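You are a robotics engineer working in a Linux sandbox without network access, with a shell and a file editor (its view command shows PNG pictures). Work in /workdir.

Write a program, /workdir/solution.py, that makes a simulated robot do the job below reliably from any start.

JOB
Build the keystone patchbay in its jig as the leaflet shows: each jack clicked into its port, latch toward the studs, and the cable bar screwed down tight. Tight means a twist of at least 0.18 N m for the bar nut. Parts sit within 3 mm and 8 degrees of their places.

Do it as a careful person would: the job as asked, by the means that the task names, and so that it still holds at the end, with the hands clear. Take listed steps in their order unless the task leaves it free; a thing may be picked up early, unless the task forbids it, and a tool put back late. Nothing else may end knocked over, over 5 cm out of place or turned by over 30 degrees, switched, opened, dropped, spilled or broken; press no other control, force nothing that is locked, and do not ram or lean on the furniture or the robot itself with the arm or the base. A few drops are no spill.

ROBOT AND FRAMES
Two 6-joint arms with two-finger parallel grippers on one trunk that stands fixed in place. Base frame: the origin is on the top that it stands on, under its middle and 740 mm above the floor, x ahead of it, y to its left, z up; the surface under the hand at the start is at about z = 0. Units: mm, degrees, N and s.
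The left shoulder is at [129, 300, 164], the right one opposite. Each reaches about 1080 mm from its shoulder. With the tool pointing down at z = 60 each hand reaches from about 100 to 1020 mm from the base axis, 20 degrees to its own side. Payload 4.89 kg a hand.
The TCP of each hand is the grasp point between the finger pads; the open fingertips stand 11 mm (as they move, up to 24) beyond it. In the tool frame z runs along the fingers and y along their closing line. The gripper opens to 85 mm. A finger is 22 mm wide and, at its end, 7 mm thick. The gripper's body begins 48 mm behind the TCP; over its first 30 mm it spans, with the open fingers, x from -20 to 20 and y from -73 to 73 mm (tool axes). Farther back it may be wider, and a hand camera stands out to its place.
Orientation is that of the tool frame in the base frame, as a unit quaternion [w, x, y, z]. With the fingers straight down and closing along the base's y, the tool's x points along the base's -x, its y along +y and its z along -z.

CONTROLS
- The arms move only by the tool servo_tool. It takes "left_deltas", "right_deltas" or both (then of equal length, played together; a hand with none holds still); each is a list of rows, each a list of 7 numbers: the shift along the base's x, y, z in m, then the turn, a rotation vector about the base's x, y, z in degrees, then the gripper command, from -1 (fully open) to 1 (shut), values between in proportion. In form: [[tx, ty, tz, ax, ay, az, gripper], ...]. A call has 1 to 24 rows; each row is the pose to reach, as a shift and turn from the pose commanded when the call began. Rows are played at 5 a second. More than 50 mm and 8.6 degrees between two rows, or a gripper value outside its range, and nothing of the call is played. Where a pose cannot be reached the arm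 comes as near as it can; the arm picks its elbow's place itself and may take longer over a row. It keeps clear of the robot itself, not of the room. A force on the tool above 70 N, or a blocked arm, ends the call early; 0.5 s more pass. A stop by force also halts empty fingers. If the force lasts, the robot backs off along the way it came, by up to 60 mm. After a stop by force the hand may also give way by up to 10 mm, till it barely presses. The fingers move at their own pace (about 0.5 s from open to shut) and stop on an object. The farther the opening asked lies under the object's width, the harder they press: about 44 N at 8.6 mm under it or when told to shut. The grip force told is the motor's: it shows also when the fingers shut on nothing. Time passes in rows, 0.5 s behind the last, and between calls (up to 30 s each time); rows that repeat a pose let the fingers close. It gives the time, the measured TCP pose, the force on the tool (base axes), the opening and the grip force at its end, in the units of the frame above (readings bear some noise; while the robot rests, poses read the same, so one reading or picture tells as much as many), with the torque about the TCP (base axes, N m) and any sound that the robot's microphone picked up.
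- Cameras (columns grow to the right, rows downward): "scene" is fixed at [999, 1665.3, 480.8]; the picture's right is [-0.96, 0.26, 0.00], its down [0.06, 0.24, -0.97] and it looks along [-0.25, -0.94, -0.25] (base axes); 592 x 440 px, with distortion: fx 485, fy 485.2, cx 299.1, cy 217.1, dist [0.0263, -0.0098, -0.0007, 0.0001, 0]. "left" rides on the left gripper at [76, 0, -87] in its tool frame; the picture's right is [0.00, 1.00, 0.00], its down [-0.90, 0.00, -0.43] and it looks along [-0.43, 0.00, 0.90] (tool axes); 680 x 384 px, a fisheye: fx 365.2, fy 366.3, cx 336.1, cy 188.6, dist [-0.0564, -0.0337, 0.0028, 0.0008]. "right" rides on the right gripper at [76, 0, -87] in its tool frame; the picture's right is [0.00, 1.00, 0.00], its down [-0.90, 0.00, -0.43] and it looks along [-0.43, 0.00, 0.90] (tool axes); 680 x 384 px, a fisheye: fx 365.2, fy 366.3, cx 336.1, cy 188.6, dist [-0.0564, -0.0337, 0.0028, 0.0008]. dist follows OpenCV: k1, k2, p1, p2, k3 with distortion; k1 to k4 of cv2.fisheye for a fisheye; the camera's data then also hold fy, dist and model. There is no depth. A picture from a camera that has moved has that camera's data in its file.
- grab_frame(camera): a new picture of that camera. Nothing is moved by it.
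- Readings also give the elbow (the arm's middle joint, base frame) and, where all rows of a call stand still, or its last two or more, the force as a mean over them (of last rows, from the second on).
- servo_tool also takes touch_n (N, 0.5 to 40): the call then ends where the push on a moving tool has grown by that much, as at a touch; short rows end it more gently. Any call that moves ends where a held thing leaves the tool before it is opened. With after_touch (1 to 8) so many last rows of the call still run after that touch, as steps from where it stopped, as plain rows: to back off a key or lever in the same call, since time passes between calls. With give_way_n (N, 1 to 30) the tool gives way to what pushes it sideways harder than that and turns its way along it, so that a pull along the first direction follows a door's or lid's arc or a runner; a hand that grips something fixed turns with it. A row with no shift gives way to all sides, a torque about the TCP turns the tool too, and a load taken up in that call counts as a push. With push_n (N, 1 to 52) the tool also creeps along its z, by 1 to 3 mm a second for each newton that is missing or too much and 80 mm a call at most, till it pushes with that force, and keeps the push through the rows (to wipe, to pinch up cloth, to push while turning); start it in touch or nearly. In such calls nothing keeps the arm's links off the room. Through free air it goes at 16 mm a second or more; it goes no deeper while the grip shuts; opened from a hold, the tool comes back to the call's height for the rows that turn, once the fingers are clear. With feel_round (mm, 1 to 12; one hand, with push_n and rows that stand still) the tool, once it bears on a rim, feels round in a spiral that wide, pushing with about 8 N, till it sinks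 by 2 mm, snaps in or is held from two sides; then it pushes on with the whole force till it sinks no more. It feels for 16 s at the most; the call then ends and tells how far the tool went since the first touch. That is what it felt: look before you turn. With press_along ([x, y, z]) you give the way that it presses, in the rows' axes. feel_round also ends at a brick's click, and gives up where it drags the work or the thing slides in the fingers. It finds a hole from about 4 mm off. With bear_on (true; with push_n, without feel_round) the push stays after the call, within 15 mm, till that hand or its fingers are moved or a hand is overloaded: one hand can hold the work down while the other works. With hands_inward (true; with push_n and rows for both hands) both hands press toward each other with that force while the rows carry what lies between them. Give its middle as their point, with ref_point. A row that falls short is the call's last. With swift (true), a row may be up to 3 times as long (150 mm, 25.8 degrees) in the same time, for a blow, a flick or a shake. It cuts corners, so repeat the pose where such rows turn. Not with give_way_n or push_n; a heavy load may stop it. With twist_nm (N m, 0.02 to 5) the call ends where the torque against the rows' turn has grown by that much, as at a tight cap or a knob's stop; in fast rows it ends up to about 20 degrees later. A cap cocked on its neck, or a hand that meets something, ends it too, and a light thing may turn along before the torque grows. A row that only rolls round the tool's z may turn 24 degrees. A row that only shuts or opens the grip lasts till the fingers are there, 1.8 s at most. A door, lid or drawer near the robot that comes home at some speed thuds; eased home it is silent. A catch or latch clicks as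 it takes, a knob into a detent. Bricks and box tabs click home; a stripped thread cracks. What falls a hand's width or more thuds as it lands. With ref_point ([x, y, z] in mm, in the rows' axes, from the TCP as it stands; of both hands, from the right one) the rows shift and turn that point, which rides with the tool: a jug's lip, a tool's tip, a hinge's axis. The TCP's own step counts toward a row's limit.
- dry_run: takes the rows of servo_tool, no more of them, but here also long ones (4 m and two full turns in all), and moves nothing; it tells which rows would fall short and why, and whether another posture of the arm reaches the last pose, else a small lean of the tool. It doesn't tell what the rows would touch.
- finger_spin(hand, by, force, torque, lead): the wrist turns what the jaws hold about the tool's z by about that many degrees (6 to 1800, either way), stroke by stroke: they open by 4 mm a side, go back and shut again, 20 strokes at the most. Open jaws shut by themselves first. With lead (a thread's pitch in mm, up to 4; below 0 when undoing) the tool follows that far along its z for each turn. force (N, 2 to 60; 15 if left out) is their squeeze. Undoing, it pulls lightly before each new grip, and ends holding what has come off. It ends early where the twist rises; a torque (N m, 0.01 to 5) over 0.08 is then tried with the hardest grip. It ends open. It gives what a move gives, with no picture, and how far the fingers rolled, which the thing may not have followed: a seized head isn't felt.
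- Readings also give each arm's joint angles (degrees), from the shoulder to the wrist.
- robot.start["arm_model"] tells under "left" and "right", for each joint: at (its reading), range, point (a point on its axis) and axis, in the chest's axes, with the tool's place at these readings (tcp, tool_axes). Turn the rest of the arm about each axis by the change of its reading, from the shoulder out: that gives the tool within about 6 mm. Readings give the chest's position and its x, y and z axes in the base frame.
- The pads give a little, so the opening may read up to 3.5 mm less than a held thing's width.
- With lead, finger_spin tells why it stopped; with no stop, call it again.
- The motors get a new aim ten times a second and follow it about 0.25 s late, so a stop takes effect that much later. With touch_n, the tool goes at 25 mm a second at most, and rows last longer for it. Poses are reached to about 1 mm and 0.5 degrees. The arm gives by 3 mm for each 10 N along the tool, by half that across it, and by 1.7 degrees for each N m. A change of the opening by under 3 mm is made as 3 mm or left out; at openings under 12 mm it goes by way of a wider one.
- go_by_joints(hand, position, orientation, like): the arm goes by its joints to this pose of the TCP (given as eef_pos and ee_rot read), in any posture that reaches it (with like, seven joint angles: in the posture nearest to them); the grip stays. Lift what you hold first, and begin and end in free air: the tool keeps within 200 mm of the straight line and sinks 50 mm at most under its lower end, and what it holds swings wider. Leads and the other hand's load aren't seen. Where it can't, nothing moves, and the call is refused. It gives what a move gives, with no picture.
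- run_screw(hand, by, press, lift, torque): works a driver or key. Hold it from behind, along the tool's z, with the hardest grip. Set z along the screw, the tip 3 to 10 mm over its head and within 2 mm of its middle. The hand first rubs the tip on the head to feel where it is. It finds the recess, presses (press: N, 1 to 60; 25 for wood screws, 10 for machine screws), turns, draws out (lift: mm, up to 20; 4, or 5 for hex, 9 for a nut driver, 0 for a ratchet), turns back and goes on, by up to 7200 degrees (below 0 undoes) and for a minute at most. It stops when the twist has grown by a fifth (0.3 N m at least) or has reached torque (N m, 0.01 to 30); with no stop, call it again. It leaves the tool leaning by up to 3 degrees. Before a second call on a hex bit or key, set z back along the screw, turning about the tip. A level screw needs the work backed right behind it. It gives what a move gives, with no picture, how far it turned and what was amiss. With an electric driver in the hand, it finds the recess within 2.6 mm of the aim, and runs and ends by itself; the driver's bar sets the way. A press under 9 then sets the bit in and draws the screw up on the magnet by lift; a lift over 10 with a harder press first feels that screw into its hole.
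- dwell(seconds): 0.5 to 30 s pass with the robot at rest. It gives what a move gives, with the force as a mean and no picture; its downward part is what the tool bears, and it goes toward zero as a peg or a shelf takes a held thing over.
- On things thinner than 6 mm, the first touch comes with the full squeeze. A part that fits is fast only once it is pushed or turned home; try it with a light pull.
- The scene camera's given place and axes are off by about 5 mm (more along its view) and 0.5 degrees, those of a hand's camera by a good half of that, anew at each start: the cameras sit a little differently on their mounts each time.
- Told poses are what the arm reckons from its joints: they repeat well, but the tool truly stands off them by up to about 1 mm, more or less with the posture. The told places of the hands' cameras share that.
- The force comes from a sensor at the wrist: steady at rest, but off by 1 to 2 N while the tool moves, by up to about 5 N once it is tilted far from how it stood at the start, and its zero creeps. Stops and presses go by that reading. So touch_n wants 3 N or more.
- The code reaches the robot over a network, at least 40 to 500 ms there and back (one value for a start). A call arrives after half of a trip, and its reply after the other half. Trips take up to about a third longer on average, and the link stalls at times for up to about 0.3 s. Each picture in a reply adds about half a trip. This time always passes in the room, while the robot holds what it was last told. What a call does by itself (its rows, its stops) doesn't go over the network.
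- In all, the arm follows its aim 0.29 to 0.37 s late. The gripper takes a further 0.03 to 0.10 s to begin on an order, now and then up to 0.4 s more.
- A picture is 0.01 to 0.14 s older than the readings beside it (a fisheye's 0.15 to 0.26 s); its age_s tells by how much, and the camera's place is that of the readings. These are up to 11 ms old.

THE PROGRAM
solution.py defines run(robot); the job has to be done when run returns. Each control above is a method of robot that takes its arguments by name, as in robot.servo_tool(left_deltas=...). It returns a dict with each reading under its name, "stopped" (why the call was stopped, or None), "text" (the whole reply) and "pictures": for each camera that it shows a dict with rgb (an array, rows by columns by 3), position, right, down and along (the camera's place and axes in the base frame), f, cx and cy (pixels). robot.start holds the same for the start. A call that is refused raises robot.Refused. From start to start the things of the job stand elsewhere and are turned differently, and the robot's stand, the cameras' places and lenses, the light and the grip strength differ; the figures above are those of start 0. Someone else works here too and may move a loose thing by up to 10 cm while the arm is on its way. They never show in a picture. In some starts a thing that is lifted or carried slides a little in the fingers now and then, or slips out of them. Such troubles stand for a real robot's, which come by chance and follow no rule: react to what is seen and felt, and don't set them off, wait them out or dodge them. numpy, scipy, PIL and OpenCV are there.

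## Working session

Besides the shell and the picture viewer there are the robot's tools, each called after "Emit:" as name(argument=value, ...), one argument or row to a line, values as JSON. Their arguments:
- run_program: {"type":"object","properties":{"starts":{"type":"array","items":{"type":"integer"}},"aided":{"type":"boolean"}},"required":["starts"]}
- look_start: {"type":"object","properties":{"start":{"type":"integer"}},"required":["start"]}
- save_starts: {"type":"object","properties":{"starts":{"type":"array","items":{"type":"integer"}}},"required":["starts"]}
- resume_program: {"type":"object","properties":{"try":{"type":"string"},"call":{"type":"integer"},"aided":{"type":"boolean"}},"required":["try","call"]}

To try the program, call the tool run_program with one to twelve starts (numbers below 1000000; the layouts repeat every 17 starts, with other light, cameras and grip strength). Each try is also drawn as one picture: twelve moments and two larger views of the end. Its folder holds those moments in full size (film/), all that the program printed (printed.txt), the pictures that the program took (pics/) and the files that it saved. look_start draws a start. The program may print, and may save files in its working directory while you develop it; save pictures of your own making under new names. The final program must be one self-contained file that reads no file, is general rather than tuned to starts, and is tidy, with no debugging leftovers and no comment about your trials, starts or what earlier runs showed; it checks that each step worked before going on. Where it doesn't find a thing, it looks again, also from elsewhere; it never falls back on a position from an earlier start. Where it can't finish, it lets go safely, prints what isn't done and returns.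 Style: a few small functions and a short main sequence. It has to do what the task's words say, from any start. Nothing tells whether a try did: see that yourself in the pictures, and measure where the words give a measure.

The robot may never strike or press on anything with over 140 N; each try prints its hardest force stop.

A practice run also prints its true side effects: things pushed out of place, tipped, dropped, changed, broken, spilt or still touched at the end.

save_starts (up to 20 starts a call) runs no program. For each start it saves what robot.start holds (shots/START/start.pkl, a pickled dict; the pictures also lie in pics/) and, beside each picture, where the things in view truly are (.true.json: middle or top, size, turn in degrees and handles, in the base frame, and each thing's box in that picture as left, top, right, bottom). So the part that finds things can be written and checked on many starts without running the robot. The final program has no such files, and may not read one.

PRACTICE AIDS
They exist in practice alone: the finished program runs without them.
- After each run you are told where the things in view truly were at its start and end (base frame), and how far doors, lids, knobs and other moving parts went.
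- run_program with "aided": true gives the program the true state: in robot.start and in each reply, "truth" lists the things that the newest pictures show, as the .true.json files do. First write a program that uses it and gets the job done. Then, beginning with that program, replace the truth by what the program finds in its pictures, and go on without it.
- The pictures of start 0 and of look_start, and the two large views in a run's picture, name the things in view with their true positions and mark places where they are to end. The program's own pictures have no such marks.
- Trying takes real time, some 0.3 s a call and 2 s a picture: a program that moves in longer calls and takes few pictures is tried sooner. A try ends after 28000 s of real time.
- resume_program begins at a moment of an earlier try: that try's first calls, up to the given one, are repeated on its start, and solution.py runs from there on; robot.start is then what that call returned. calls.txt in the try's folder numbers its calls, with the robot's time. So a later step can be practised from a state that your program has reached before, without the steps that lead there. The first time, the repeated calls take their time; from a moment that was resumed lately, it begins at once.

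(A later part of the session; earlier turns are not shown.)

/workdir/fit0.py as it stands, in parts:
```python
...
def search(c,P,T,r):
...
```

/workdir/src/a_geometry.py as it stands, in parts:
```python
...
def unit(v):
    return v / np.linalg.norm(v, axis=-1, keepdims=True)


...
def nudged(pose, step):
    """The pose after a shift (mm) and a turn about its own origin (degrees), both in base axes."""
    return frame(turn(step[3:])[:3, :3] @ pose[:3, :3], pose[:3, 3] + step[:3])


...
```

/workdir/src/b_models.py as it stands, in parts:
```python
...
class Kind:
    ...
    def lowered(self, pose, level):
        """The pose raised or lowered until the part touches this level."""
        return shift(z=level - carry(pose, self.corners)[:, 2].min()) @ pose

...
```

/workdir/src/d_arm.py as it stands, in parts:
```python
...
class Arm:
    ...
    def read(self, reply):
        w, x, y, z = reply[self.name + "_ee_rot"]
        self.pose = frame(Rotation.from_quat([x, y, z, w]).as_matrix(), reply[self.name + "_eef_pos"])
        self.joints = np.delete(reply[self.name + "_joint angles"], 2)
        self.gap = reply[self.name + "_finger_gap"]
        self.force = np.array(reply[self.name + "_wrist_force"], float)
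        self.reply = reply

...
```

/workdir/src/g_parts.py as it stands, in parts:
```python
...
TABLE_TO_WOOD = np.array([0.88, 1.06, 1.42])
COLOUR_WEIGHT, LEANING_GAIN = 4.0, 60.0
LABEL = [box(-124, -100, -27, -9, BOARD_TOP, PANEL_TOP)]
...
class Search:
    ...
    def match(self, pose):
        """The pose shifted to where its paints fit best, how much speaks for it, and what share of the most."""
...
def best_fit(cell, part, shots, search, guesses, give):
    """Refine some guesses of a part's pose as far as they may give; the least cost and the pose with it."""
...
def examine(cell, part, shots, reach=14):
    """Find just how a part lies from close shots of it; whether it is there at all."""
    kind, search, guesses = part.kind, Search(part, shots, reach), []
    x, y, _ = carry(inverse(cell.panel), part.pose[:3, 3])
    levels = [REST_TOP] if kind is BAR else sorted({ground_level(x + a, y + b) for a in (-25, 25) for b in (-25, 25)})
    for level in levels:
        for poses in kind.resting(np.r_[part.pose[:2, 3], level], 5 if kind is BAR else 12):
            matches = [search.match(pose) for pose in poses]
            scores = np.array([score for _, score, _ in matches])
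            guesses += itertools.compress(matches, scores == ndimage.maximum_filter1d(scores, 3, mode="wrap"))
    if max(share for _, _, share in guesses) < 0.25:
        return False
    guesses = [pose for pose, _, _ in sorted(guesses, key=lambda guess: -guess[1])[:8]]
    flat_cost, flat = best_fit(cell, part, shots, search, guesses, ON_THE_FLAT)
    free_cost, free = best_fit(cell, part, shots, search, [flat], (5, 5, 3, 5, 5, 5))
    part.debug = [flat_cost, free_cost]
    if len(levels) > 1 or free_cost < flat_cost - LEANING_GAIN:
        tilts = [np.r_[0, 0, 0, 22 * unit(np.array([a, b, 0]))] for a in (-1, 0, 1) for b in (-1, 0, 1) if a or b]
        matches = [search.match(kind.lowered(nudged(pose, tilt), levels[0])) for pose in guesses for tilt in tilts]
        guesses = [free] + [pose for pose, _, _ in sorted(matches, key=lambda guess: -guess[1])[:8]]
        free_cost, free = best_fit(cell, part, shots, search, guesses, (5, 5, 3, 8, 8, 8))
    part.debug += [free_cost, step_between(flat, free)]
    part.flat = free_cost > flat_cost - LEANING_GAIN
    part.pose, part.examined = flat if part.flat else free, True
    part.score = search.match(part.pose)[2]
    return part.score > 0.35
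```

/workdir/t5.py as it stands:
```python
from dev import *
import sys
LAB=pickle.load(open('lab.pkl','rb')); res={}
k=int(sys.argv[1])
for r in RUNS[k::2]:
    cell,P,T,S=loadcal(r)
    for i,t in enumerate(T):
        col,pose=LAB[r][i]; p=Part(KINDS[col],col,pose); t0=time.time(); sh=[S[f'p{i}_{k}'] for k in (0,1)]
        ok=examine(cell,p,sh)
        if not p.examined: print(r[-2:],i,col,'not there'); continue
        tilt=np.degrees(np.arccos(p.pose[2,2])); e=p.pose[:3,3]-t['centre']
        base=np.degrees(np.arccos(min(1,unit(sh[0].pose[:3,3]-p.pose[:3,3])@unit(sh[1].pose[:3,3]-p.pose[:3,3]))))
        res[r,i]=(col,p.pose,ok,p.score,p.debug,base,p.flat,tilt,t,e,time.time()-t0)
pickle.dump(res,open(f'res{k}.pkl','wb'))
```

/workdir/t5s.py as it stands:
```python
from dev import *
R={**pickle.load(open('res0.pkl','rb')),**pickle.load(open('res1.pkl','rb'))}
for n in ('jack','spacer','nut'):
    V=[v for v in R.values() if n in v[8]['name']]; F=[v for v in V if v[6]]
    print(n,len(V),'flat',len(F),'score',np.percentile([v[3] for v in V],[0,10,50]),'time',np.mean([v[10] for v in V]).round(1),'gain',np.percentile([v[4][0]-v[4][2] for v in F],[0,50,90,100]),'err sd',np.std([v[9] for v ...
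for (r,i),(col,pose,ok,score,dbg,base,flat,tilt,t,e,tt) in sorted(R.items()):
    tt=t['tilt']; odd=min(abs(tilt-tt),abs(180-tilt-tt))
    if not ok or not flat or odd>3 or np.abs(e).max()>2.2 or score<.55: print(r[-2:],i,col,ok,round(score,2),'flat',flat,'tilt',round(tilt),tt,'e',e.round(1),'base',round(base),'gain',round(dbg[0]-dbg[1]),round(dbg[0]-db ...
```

```bash
cd /workdir; python3 - <<'E'
s=open('src/g_parts.py').read()
i=s.index("    free_cost, free = best_fit(cell, part, shots, search, [flat]"); j=s.index("    part.flat = free_cost")
s=s[:i]+'''    tilts = [np.r_[0, 0, 0, 22 * unit(np.array([a, b, 0]))] for a in (-1, 0, 1) for b in (-1, 0, 1) if a or b]
    matches = [search.match(kind.lowered(nudged(pose, tilt), levels[0])) for pose in guesses for tilt in tilts]
    guesses = [flat] + [pose for pose, _, _ in sorted(matches, key=lambda guess: -guess[1])[:7]]
    free_cost, free = best_fit(cell, part, shots, search, guesses, (5, 5, 3, 8, 8, 8))
'''+s[j:]
s=s.replace("4.0, 60.0","4.0, 300.0")
open('src/g_parts.py','w').write(s)
E
sed -i 's/p.debug,base/[0,0,0,np.zeros(6)],base/' t5.py
export OMP_NUM_THREADS=1; (python3 t5.py 0 & python3 t5.py 1; wait); python3 t5s.py; cat ex4.py ex5.py ex6.py
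```

```text
19 3 yellow not there
27 0 blue not there
jack 110 flat 106 score [0.47 0.76 0.89] time 3.4 gain [0. 0. 0. 0.] err sd [0.54 0.62 0.18] [1.34 1.76 1.9 ]
spacer 28 flat 28 score [0.71 0.73 0.78] time 1.2 gain [0. 0. 0. 0.] err sd [0.58 0.56 0.  ] [1.63 1.57 0.1 ]
nut 25 flat 25 score [0.64 0.88 0.95] time 1.1 gain [0. 0. 0. 0.] err sd [0.44 0.5  0.2 ] [1.26 1.59 1.4 ]
17 10 red True 0.92 flat False tilt 111 109 e [-0.1 -0.3 -0.1] base 43 gain 0 0 [0. 0. 0. 0. 0. 0.]
17 11 white True 0.47 flat True tilt 90 90 e [ 0.5 -0.2 -0.9] base 42 gain 0 0 [0. 0. 0. 0. 0. 0.]
21 11 red True 0.98 flat False tilt 109 107 e [-0.9 -0.7  0.2] base 44 gain 0 0 [0. 0. 0. 0. 0. 0.]
19 0 green True 0.97 flat False tilt 109 108 e [-0.1  1.  -0.4] base 36 gain 0 0 [0. 0. 0. 0. 0. 0.]
22 11 white True 0.52 flat True tilt 90 90 e [-0.8  0.1 -0.9] base 42 gain 0 0 [0. 0. 0. 0. 0. 0.]
28 11 blue True 0.94 flat False tilt 102 100 e [-0.7 -1.4 -2. ] base 45 gain 0 0 [0. 0. 0. 0. 0. 0.]
def run(robot):
    L,R=arms(robot); P=shift(298.1,375.8,0)@turn(Z,-134.7)
    L.mount_error=nudged(np.eye(4),np.array([-.57,.9,.6,-.35,.17,-.45])); L.opening=42
    S=shift(412.9,391.4,8)@turn(Z,24)
    port=P@shift(*PORTS[1],PANEL_TOP)
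    L.move(shift(0,0,100)@L.aim)
    for flip in (0,1):
        G=grasp(0,flip,17); print(L.solve(S@G),L.solve(port@G))
    G=grasp(0,1,17)
    g=S@G; jgo(L,shift(0,0,120)@S@grasp(0,0,17)); jgo(L,shift(0,0,45)@g); s=keep(L.shoot(),'b0'); S,m=fitjack(S,[s],[.1,.1,1e4,1e4,1e4,.1]); print(S,m); g=S@G
    L.move(shift(0,0,30)@g); L.servo(line(L.aim,g,3),touch_n=4); say(L,'down',g)
    L.servo([L.aim]*4,0); say(L,'closed',g); s=keep(L.shoot(),'b1'); H0=inverse(L.pose)@S
    showhand(L,S,'expected'); Jh,m=fitjack(S,[s],[.1,.1,1e4,.1,.1,.1]); showhand(L,Jh,'held'); H=inverse(L.pose)@Jh
    L.move(shift(0,0,50)@L.aim); t=port@inverse(H)
    jgo(L,shift(0,0,55)@t); L.move(shift(0,0,25)@t); say(L,'hover',shift(0,0,25)@t); s=keep(L.shoot(),'b2')
    Jh,m=fitjack(L.pose@H,[s]); showhand(L,Jh,'held')
    P2,m=refit(PANEL,P,[s],[*PORTS[1]+(20,0),16],(100,80),[.1,.1,1e6,1e7,1e7,.1],[(JACK,L.pose@H),([box(-300,300,-100,200,0,8)],P)]); print(step_between(P,P2))
    port=P2@shift(*PORTS[1],PANEL_TOP); t=port@inverse(H)
    L.move(shift(0,0,3)@t,pace=10); say(L,'near',shift(0,0,3)@t); L.move(shift(0,0,3)@t); say(L,'near',shift(0,0,3)@t); keep(L.shoot(),'b3')
    L.servo(line(L.aim,shift(0,0,-12)@t,1),touch_n=4); say(L,'touch',t); keep(L.shoot(),'b4')
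    for i in range(8):
        L.servo([shift(0,0,-1)@L.aim,shift(0,0,-2)@L.aim,shift(0,0,-2)@L.aim]); say(L,'press',t); print(L.reply['text'].split('\n')[20:])
        if L.force[2]>42: break
    keep(L.shoot(),'b5')
    L.servo([shift(0,0,.3*L.force[2])@L.aim]*2); say(L,'unload',t)
    L.servo([shift(0,0,2)@L.aim]*3); say(L,'pull',t)
    L.servo([shift(0,0,-2)@L.aim]*3); say(L,'back',t)
    L.servo([L.aim]*4,36); L.move(shift(0,0,50)@L.aim); s=keep(L.shoot(),'b6'); print(inverse(P2)@fitjack(port@shift(0,0,-8),[s])[0])
FLAT=[.1,.1,1e6,1e7,1e7,1e7]
def run(robot):
    L,R=arms(robot); P=shift(298.7,376.5,0)@turn(Z,-134.8)
    L.mount_error=nudged(np.eye(4),np.array([-.57,.9,.6,-.35,.17,-.45])); L.opening=36
    L.move(shift(0,0,60)@L.aim)
    for k,(xy,stud) in enumerate([((469,469),0),((534,310),1)]):
        S=shift(*xy,8); g=pointing((*xy,8+34-14+fingertip(14)),45)
        jgo(L,shift(0,0,90)@g,34); L.move(shift(0,0,40)@g); s=keep(L.shoot(),f's{k}0'); S,m=refit(SPACER,S,[s],[0,0,22],(40,50),FLAT); print(S[:3,3],m)
        g[:2,3]=S[:2,3]; L.move(shift(0,0,18)@g); L.servo(line(L.aim,g,3),touch_n=4); say(L,'down',g)
        L.servo([L.aim]*4,0); say(L,'closed',g); s=keep(L.shoot(),f's{k}1'); S2,m=refit(SPACER,S,[s],[0,0,28],(40,40),FLAT); print(S2[:3,3]-S[:3,3]); H=inverse(L.pose)@S2; print(H[:3,3])
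        L.move(shift(0,0,80)@L.aim)
        def target(): 
            t=pointing((0,0,0),45); return shift(*(carry(P,[*STUDS[stud],STUD_TOP])-(t@H)[:3,3]))@t
        t=target(); jgo(L,shift(0,0,20)@t); s=keep(L.shoot(),f's{k}2')
        P2,m=refit(PANEL,P,[s],[*STUDS[stud]*(.9,0),20],(100,90),[.1,.1,1e6,1e7,1e7,100],[(SPACER,L.pose@H),([box(-300,300,-100,200,0,8)],P)]); print(step_between(P,P2)); P=P2; t=target()
        L.move(shift(0,0,3)@t); say(L,'near',shift(0,0,3)@t); keep(L.shoot(),f's{k}3')
        L.servo(line(L.aim,shift(0,0,-49)@t,2.5),touch_n=4); say(L,'touch',t)
        if L.pose[2,3]>t[2,3]-40:
            L.servo([L.aim]*3,push_n=10,feel_round=3); say(L,'feel',t); print(L.reply['text'].split('\n')[20:])
            L.servo(line(L.aim,shift(*L.aim[:2,3]-t[:2,3],-49)@t,2.5),touch_n=6); say(L,'touch',t)
        L.servo([L.aim]*4,30); L.move(shift(0,0,70)@L.aim); keep(L.shoot(),f's{k}4')
    B=P@shift(0,130,20); g=pointing(carry(B,[0,0,-4+fingertip(18)]),45)
    jgo(L,shift(0,0,120)@g,36); s=keep(L.shoot(),'r0')
    B,m=refit(BAR,B,[s],[40,0,5],(170,170),[.1,.1,1e6,1e7,1e7,.1],its=(1,1,1,1,2,2,2,2)); print(inverse(P)@B)
    G=shift(0,0,-4+fingertip(18))@turn(Z,180)@turn(Y,180); g=B@G
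    L.move(shift(0,0,18)@g); L.servo(line(L.aim,g,3),touch_n=4); say(L,'down',g)
    L.servo([L.aim]*4,0); say(L,'closed',g); s=keep(L.shoot(),'r1')
    B2,m=refit(BAR,B,[s],[60,0,5],(60,140),[.1,.1,1e6,1e7,1e7,.1],its=(1,1,1,2,2,2,2)); print(step_between(B,B2)); H=inverse(L.pose)@B2
    L.move(shift(0,0,80)@L.aim); say(L,'up'); s=keep(L.shoot(),'r2')
    B3,m=refit(BAR,L.pose@H,[s],[60,0,5],(60,140),[.1,.1,1e6,.1,.1,.1],its=(1,1,1,2,2,2,2)); print(step_between(L.pose@H,B3))
    t=P@shift(0,STUDS[0][1],STUD_TOP)@inverse(H)
    print(L.solve(t), L.rehearse(line(L.aim,shift(0,0,20)@t)+[t,shift(0,0,-12)@t]))
    pickle.dump((P,H),open('PH.pkl','wb')); print(repr(P),repr(H))
    L.move(shift(0,0,20)@t); keep(L.shoot(),'r3');  L.move(shift(0,0,3)@t); say(L,'near',shift(0,0,3)@t); keep(L.shoot(),'r4')
    L.servo(line(L.aim,shift(0,0,-15)@t,1),touch_n=4); say(L,'touch',t); keep(L.shoot(),'r5')
FLAT=[.1,.1,1e6,1e7,1e7,1e7]
def run(robot):
    L,R=arms(robot); P=shift(298.1,376.5,0)@turn(Z,-134.8)
    L.mount_error=nudged(np.eye(4),np.array([-.57,.9,.6,-.35,.17,-.45])); L.opening=0
    L.servo([L.aim]*4,36); L.move(shift(0,0,70)@L.aim); keep(L.shoot(),'n0')
    xy=(294,158); stud=1
    S=shift(*xy,8); g=pointing((*xy,8+4+fingertip(26)),45)
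    jgo(L,shift(0,0,110)@g,46); L.move(shift(0,0,40)@g); s=keep(L.shoot(),'n1'); S,m=refit(NUT,S,[s],[0,0,8],(50,50),FLAT); print(S[:3,3],m)
    g[:2,3]=S[:2,3]; L.move(shift(0,0,18)@g); L.servo(line(L.aim,g,3),touch_n=4); say(L,'down',g)
    L.servo([L.aim]*4,0); say(L,'closed',g); s=keep(L.shoot(),'n2'); S2,m=refit(NUT,S,[s],[0,0,8],(50,50),FLAT); print(S2[:3,3]-S[:3,3]); H=inverse(L.pose)@S2; print(H[:3,3])
    L.move(shift(0,0,90)@L.aim)
    def target(): 
        t=pointing((0,0,0),45); return shift(*(carry(P,[*STUDS[stud],STUD_TOP])-(t@H)[:3,3]))@t
    t=target(); jgo(L,shift(0,0,30)@t); s=keep(L.shoot(),'n3')
    P2,m=refit(PANEL,P,[s],[*STUDS[stud]*(.9,0),20],(100,90),[.1,.1,1e6,1e7,1e7,100],[(NUT,L.pose@H),(BAR,P@shift(0,13.9,51)),([box(-300,300,-100,200,0,8)],P)]); print(step_between(P,P2)); P=P2; t=target()
    L.move(shift(0,0,3)@t); say(L,'near',shift(0,0,3)@t); keep(L.shoot(),'n4')
    L.servo(line(L.aim,shift(0,0,-8)@t,1),touch_n=4); say(L,'touch',t)
    L.servo([L.aim]*3,push_n=6); say(L,'push',t); keep(L.shoot(),'n5')
    for i in range(8):
        r=robot.finger_spin(hand='left',by=360,force=20,torque=0.3,lead=0.8); L.read(r); L.aim=L.pose; say(L,'spin',t); print(r['text'].split('\n')[20:],[k for k in r if not k.startswith(('left_','right_'))]); 
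        s=keep(L.shoot(),f'm{i}'); print([x for x in robot.grab_frame(camera='left').get('truth',[]) if 'nut' in x['name']])
        if i>=3: break
```

```bash
cd /workdir; sed -n '/^def best_fit/,$p' src/g_parts.py; cat ex3.py | head -40
```

```text
def best_fit(cell, part, shots, search, guesses, give):
    """Refine some guesses of a part's pose as far as they may give; the least cost and the pose with it."""
    def cost(fit):
        return fit[1] - COLOUR_WEIGHT * search.match(fit[0])[1]

    if part.kind.round(guesses[0]):
        give = (*give[:5], 1e-3)
    patches = part_patches(cell, part, guesses[0], shots, 1)
    rough, _ = min((refine(part.kind.shape, pose, patches, holding(give)) for pose in guesses), key=cost)
    fine = refine(part.kind.shape, rough, part_patches(cell, part, rough, shots, 2), holding(give))
    return cost(fine) / len(shots), fine[0]


def examine(cell, part, shots, reach=14):
    """Find just how a part lies from close shots of it; whether it is there at all."""
    kind, search, guesses = part.kind, Search(part, shots, reach), []
    x, y, _ = carry(inverse(cell.panel), part.pose[:3, 3])
    levels = [REST_TOP] if kind is BAR else sorted({ground_level(x + a, y + b) for a in (-25, 25) for b in (-25, 25)})
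    for level in levels:
        for poses in kind.resting(np.r_[part.pose[:2, 3], level], 5 if kind is BAR else 12):
            matches = [search.match(pose) for pose in poses]
            scores = np.array([score for _, score, _ in matches])
            guesses += itertools.compress(matches, scores == ndimage.maximum_filter1d(scores, 3, mode="wrap"))
    if max(share for _, _, share in guesses) < 0.25:
        return False
    guesses = [pose for pose, _, _ in sorted(guesses, key=lambda guess: -guess[1])[:8]]
    flat_cost, flat = best_fit(cell, part, shots, search, guesses, ON_THE_FLAT)
    tilts = [np.r_[0, 0, 0, 22 * unit(np.array([a, b, 0]))] for a in (-1, 0, 1) for b in (-1, 0, 1) if a or b]
    matches = [search.match(kind.lowered(nudged(pose, tilt), levels[0])) for pose in guesses for tilt in tilts]
    guesses = [flat] + [pose for pose, _, _ in sorted(matches, key=lambda guess: -guess[1])[:7]]
    free_cost, free = best_fit(cell, part, shots, search, guesses, (5, 5, 3, 8, 8, 8))
    part.flat = free_cost > flat_cost - LEANING_GAIN
    part.pose, part.examined = flat if part.flat else free, True
    part.score = search.match(part.pose)[2]
    return part.score > 0.35
def run(robot):
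    L,R=arms(robot); P=shift(298.1,375.8,0)@turn(Z,-134.7)
    L.mount_error=nudged(np.eye(4),np.array([-.57,.9,.6,-.35,.17,-.45]))
    R.move(shift(0,0,370-R.pose[2,3])@R.pose); jgo(R,PARK['right'])
    spot=carry(P,[-90,72,0])
    for op in (25,60):
        g=pointing((spot[0],spot[1],8+fingertip(op)+8),45); jgo(L,shift(0,0,70)@g,op); L.move(g); say(L,'above',g)
        L.servo(line(g,shift(0,0,-14)@g,1),touch_n=3); say(L,'touch'); print(L.reply['text'] if op==25 else '')
        L.read(robot.dwell(seconds=.5)); say(L,'dwell')
        for i in range(2):
            L.servo([shift(0,0,-2)@L.pose]*3); say(L,'press')
        L.move(g); say(L,'back',g);L.move(shift(0,0,70)@g)
    J=shift(358.7,564.37,16.3)@turn(Z,-27.5)@turn(Y,90)@turn(Z,180)
    for flip in (0,1):
        G=grasp(60,flip,18.5,0.5); g=J@G; print(g, L.solve(g))
        if g[2,0]<0: break
    print('lowest',(placed(hand_balls(40),g)@[0,0,1,-1]).min())
    jgo(L,shift(0,0,100)@g,42); L.move(shift(0,0,50)@g); s=keep(L.shoot(),'a0'); print(fitjack(J,[s],[.1,.1,1e3,1e3,1e3,.1]))
    L.move(shift(0,0,15)@g); L.servo(line(L.pose,g,3),touch_n=4); say(L,'down',g)
    L.servo([g]*4,0); say(L,'closed',g); s=keep(L.shoot(),'a1')
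    L.move(shift(0,0,70)@g); say(L,'up'); s=keep(L.shoot(),'a2')
    Jh,m=fitjack(L.pose@inverse(G),[s]); print(m); showhand(L,Jh,'held'); print(inverse(G))
    H=inverse(L.pose)@Jh
    best=None
    for yaw in range(0,360,15):
        S=shift(spot[0],spot[1],8)@turn(Z,yaw); t=S@inverse(H); q=L.solve(t)
        if q is None: continue
        room=Room([(P,[(-127,-27,0),(127,27,62)]),(P,[(-300,240,0),(300,400,265)]),(P,[(-120,111,0),(120,145,25)])])
        c=L.clearances(q,room,R.skeleton(R.joints)[1]); print(yaw,q,c,t[:3,2])
        sc=min(c[0]-20,c[1],15)-abs(q-L.joints).max()/30
        if best is None or sc>best[0]: best=(sc,t,S)
    _,t,S=best
    jgo(L,shift(0,0,100)@L.pose); jgo(L,shift(0,0,120)@t); L.move(shift(0,0,30)@t); s=keep(L.shoot(),'a3'); Jh,m=fitjack(L.pose@H,[s]); showhand(L,Jh,'held')
    L.move(shift(0,0,6)@t); L.servo(line(L.pose,shift(0,0,-4)@t,1),touch_n=3); say(L,'set',t)
    L.servo([L.pose]*4,42); say(L,'open'); L.move(shift(0,0,60)@t); s=keep(L.shoot(),'a4'); print(S); print(fitjack(S,[s]))
    pickle.dump(S,open('S.pkl','wb'))
```

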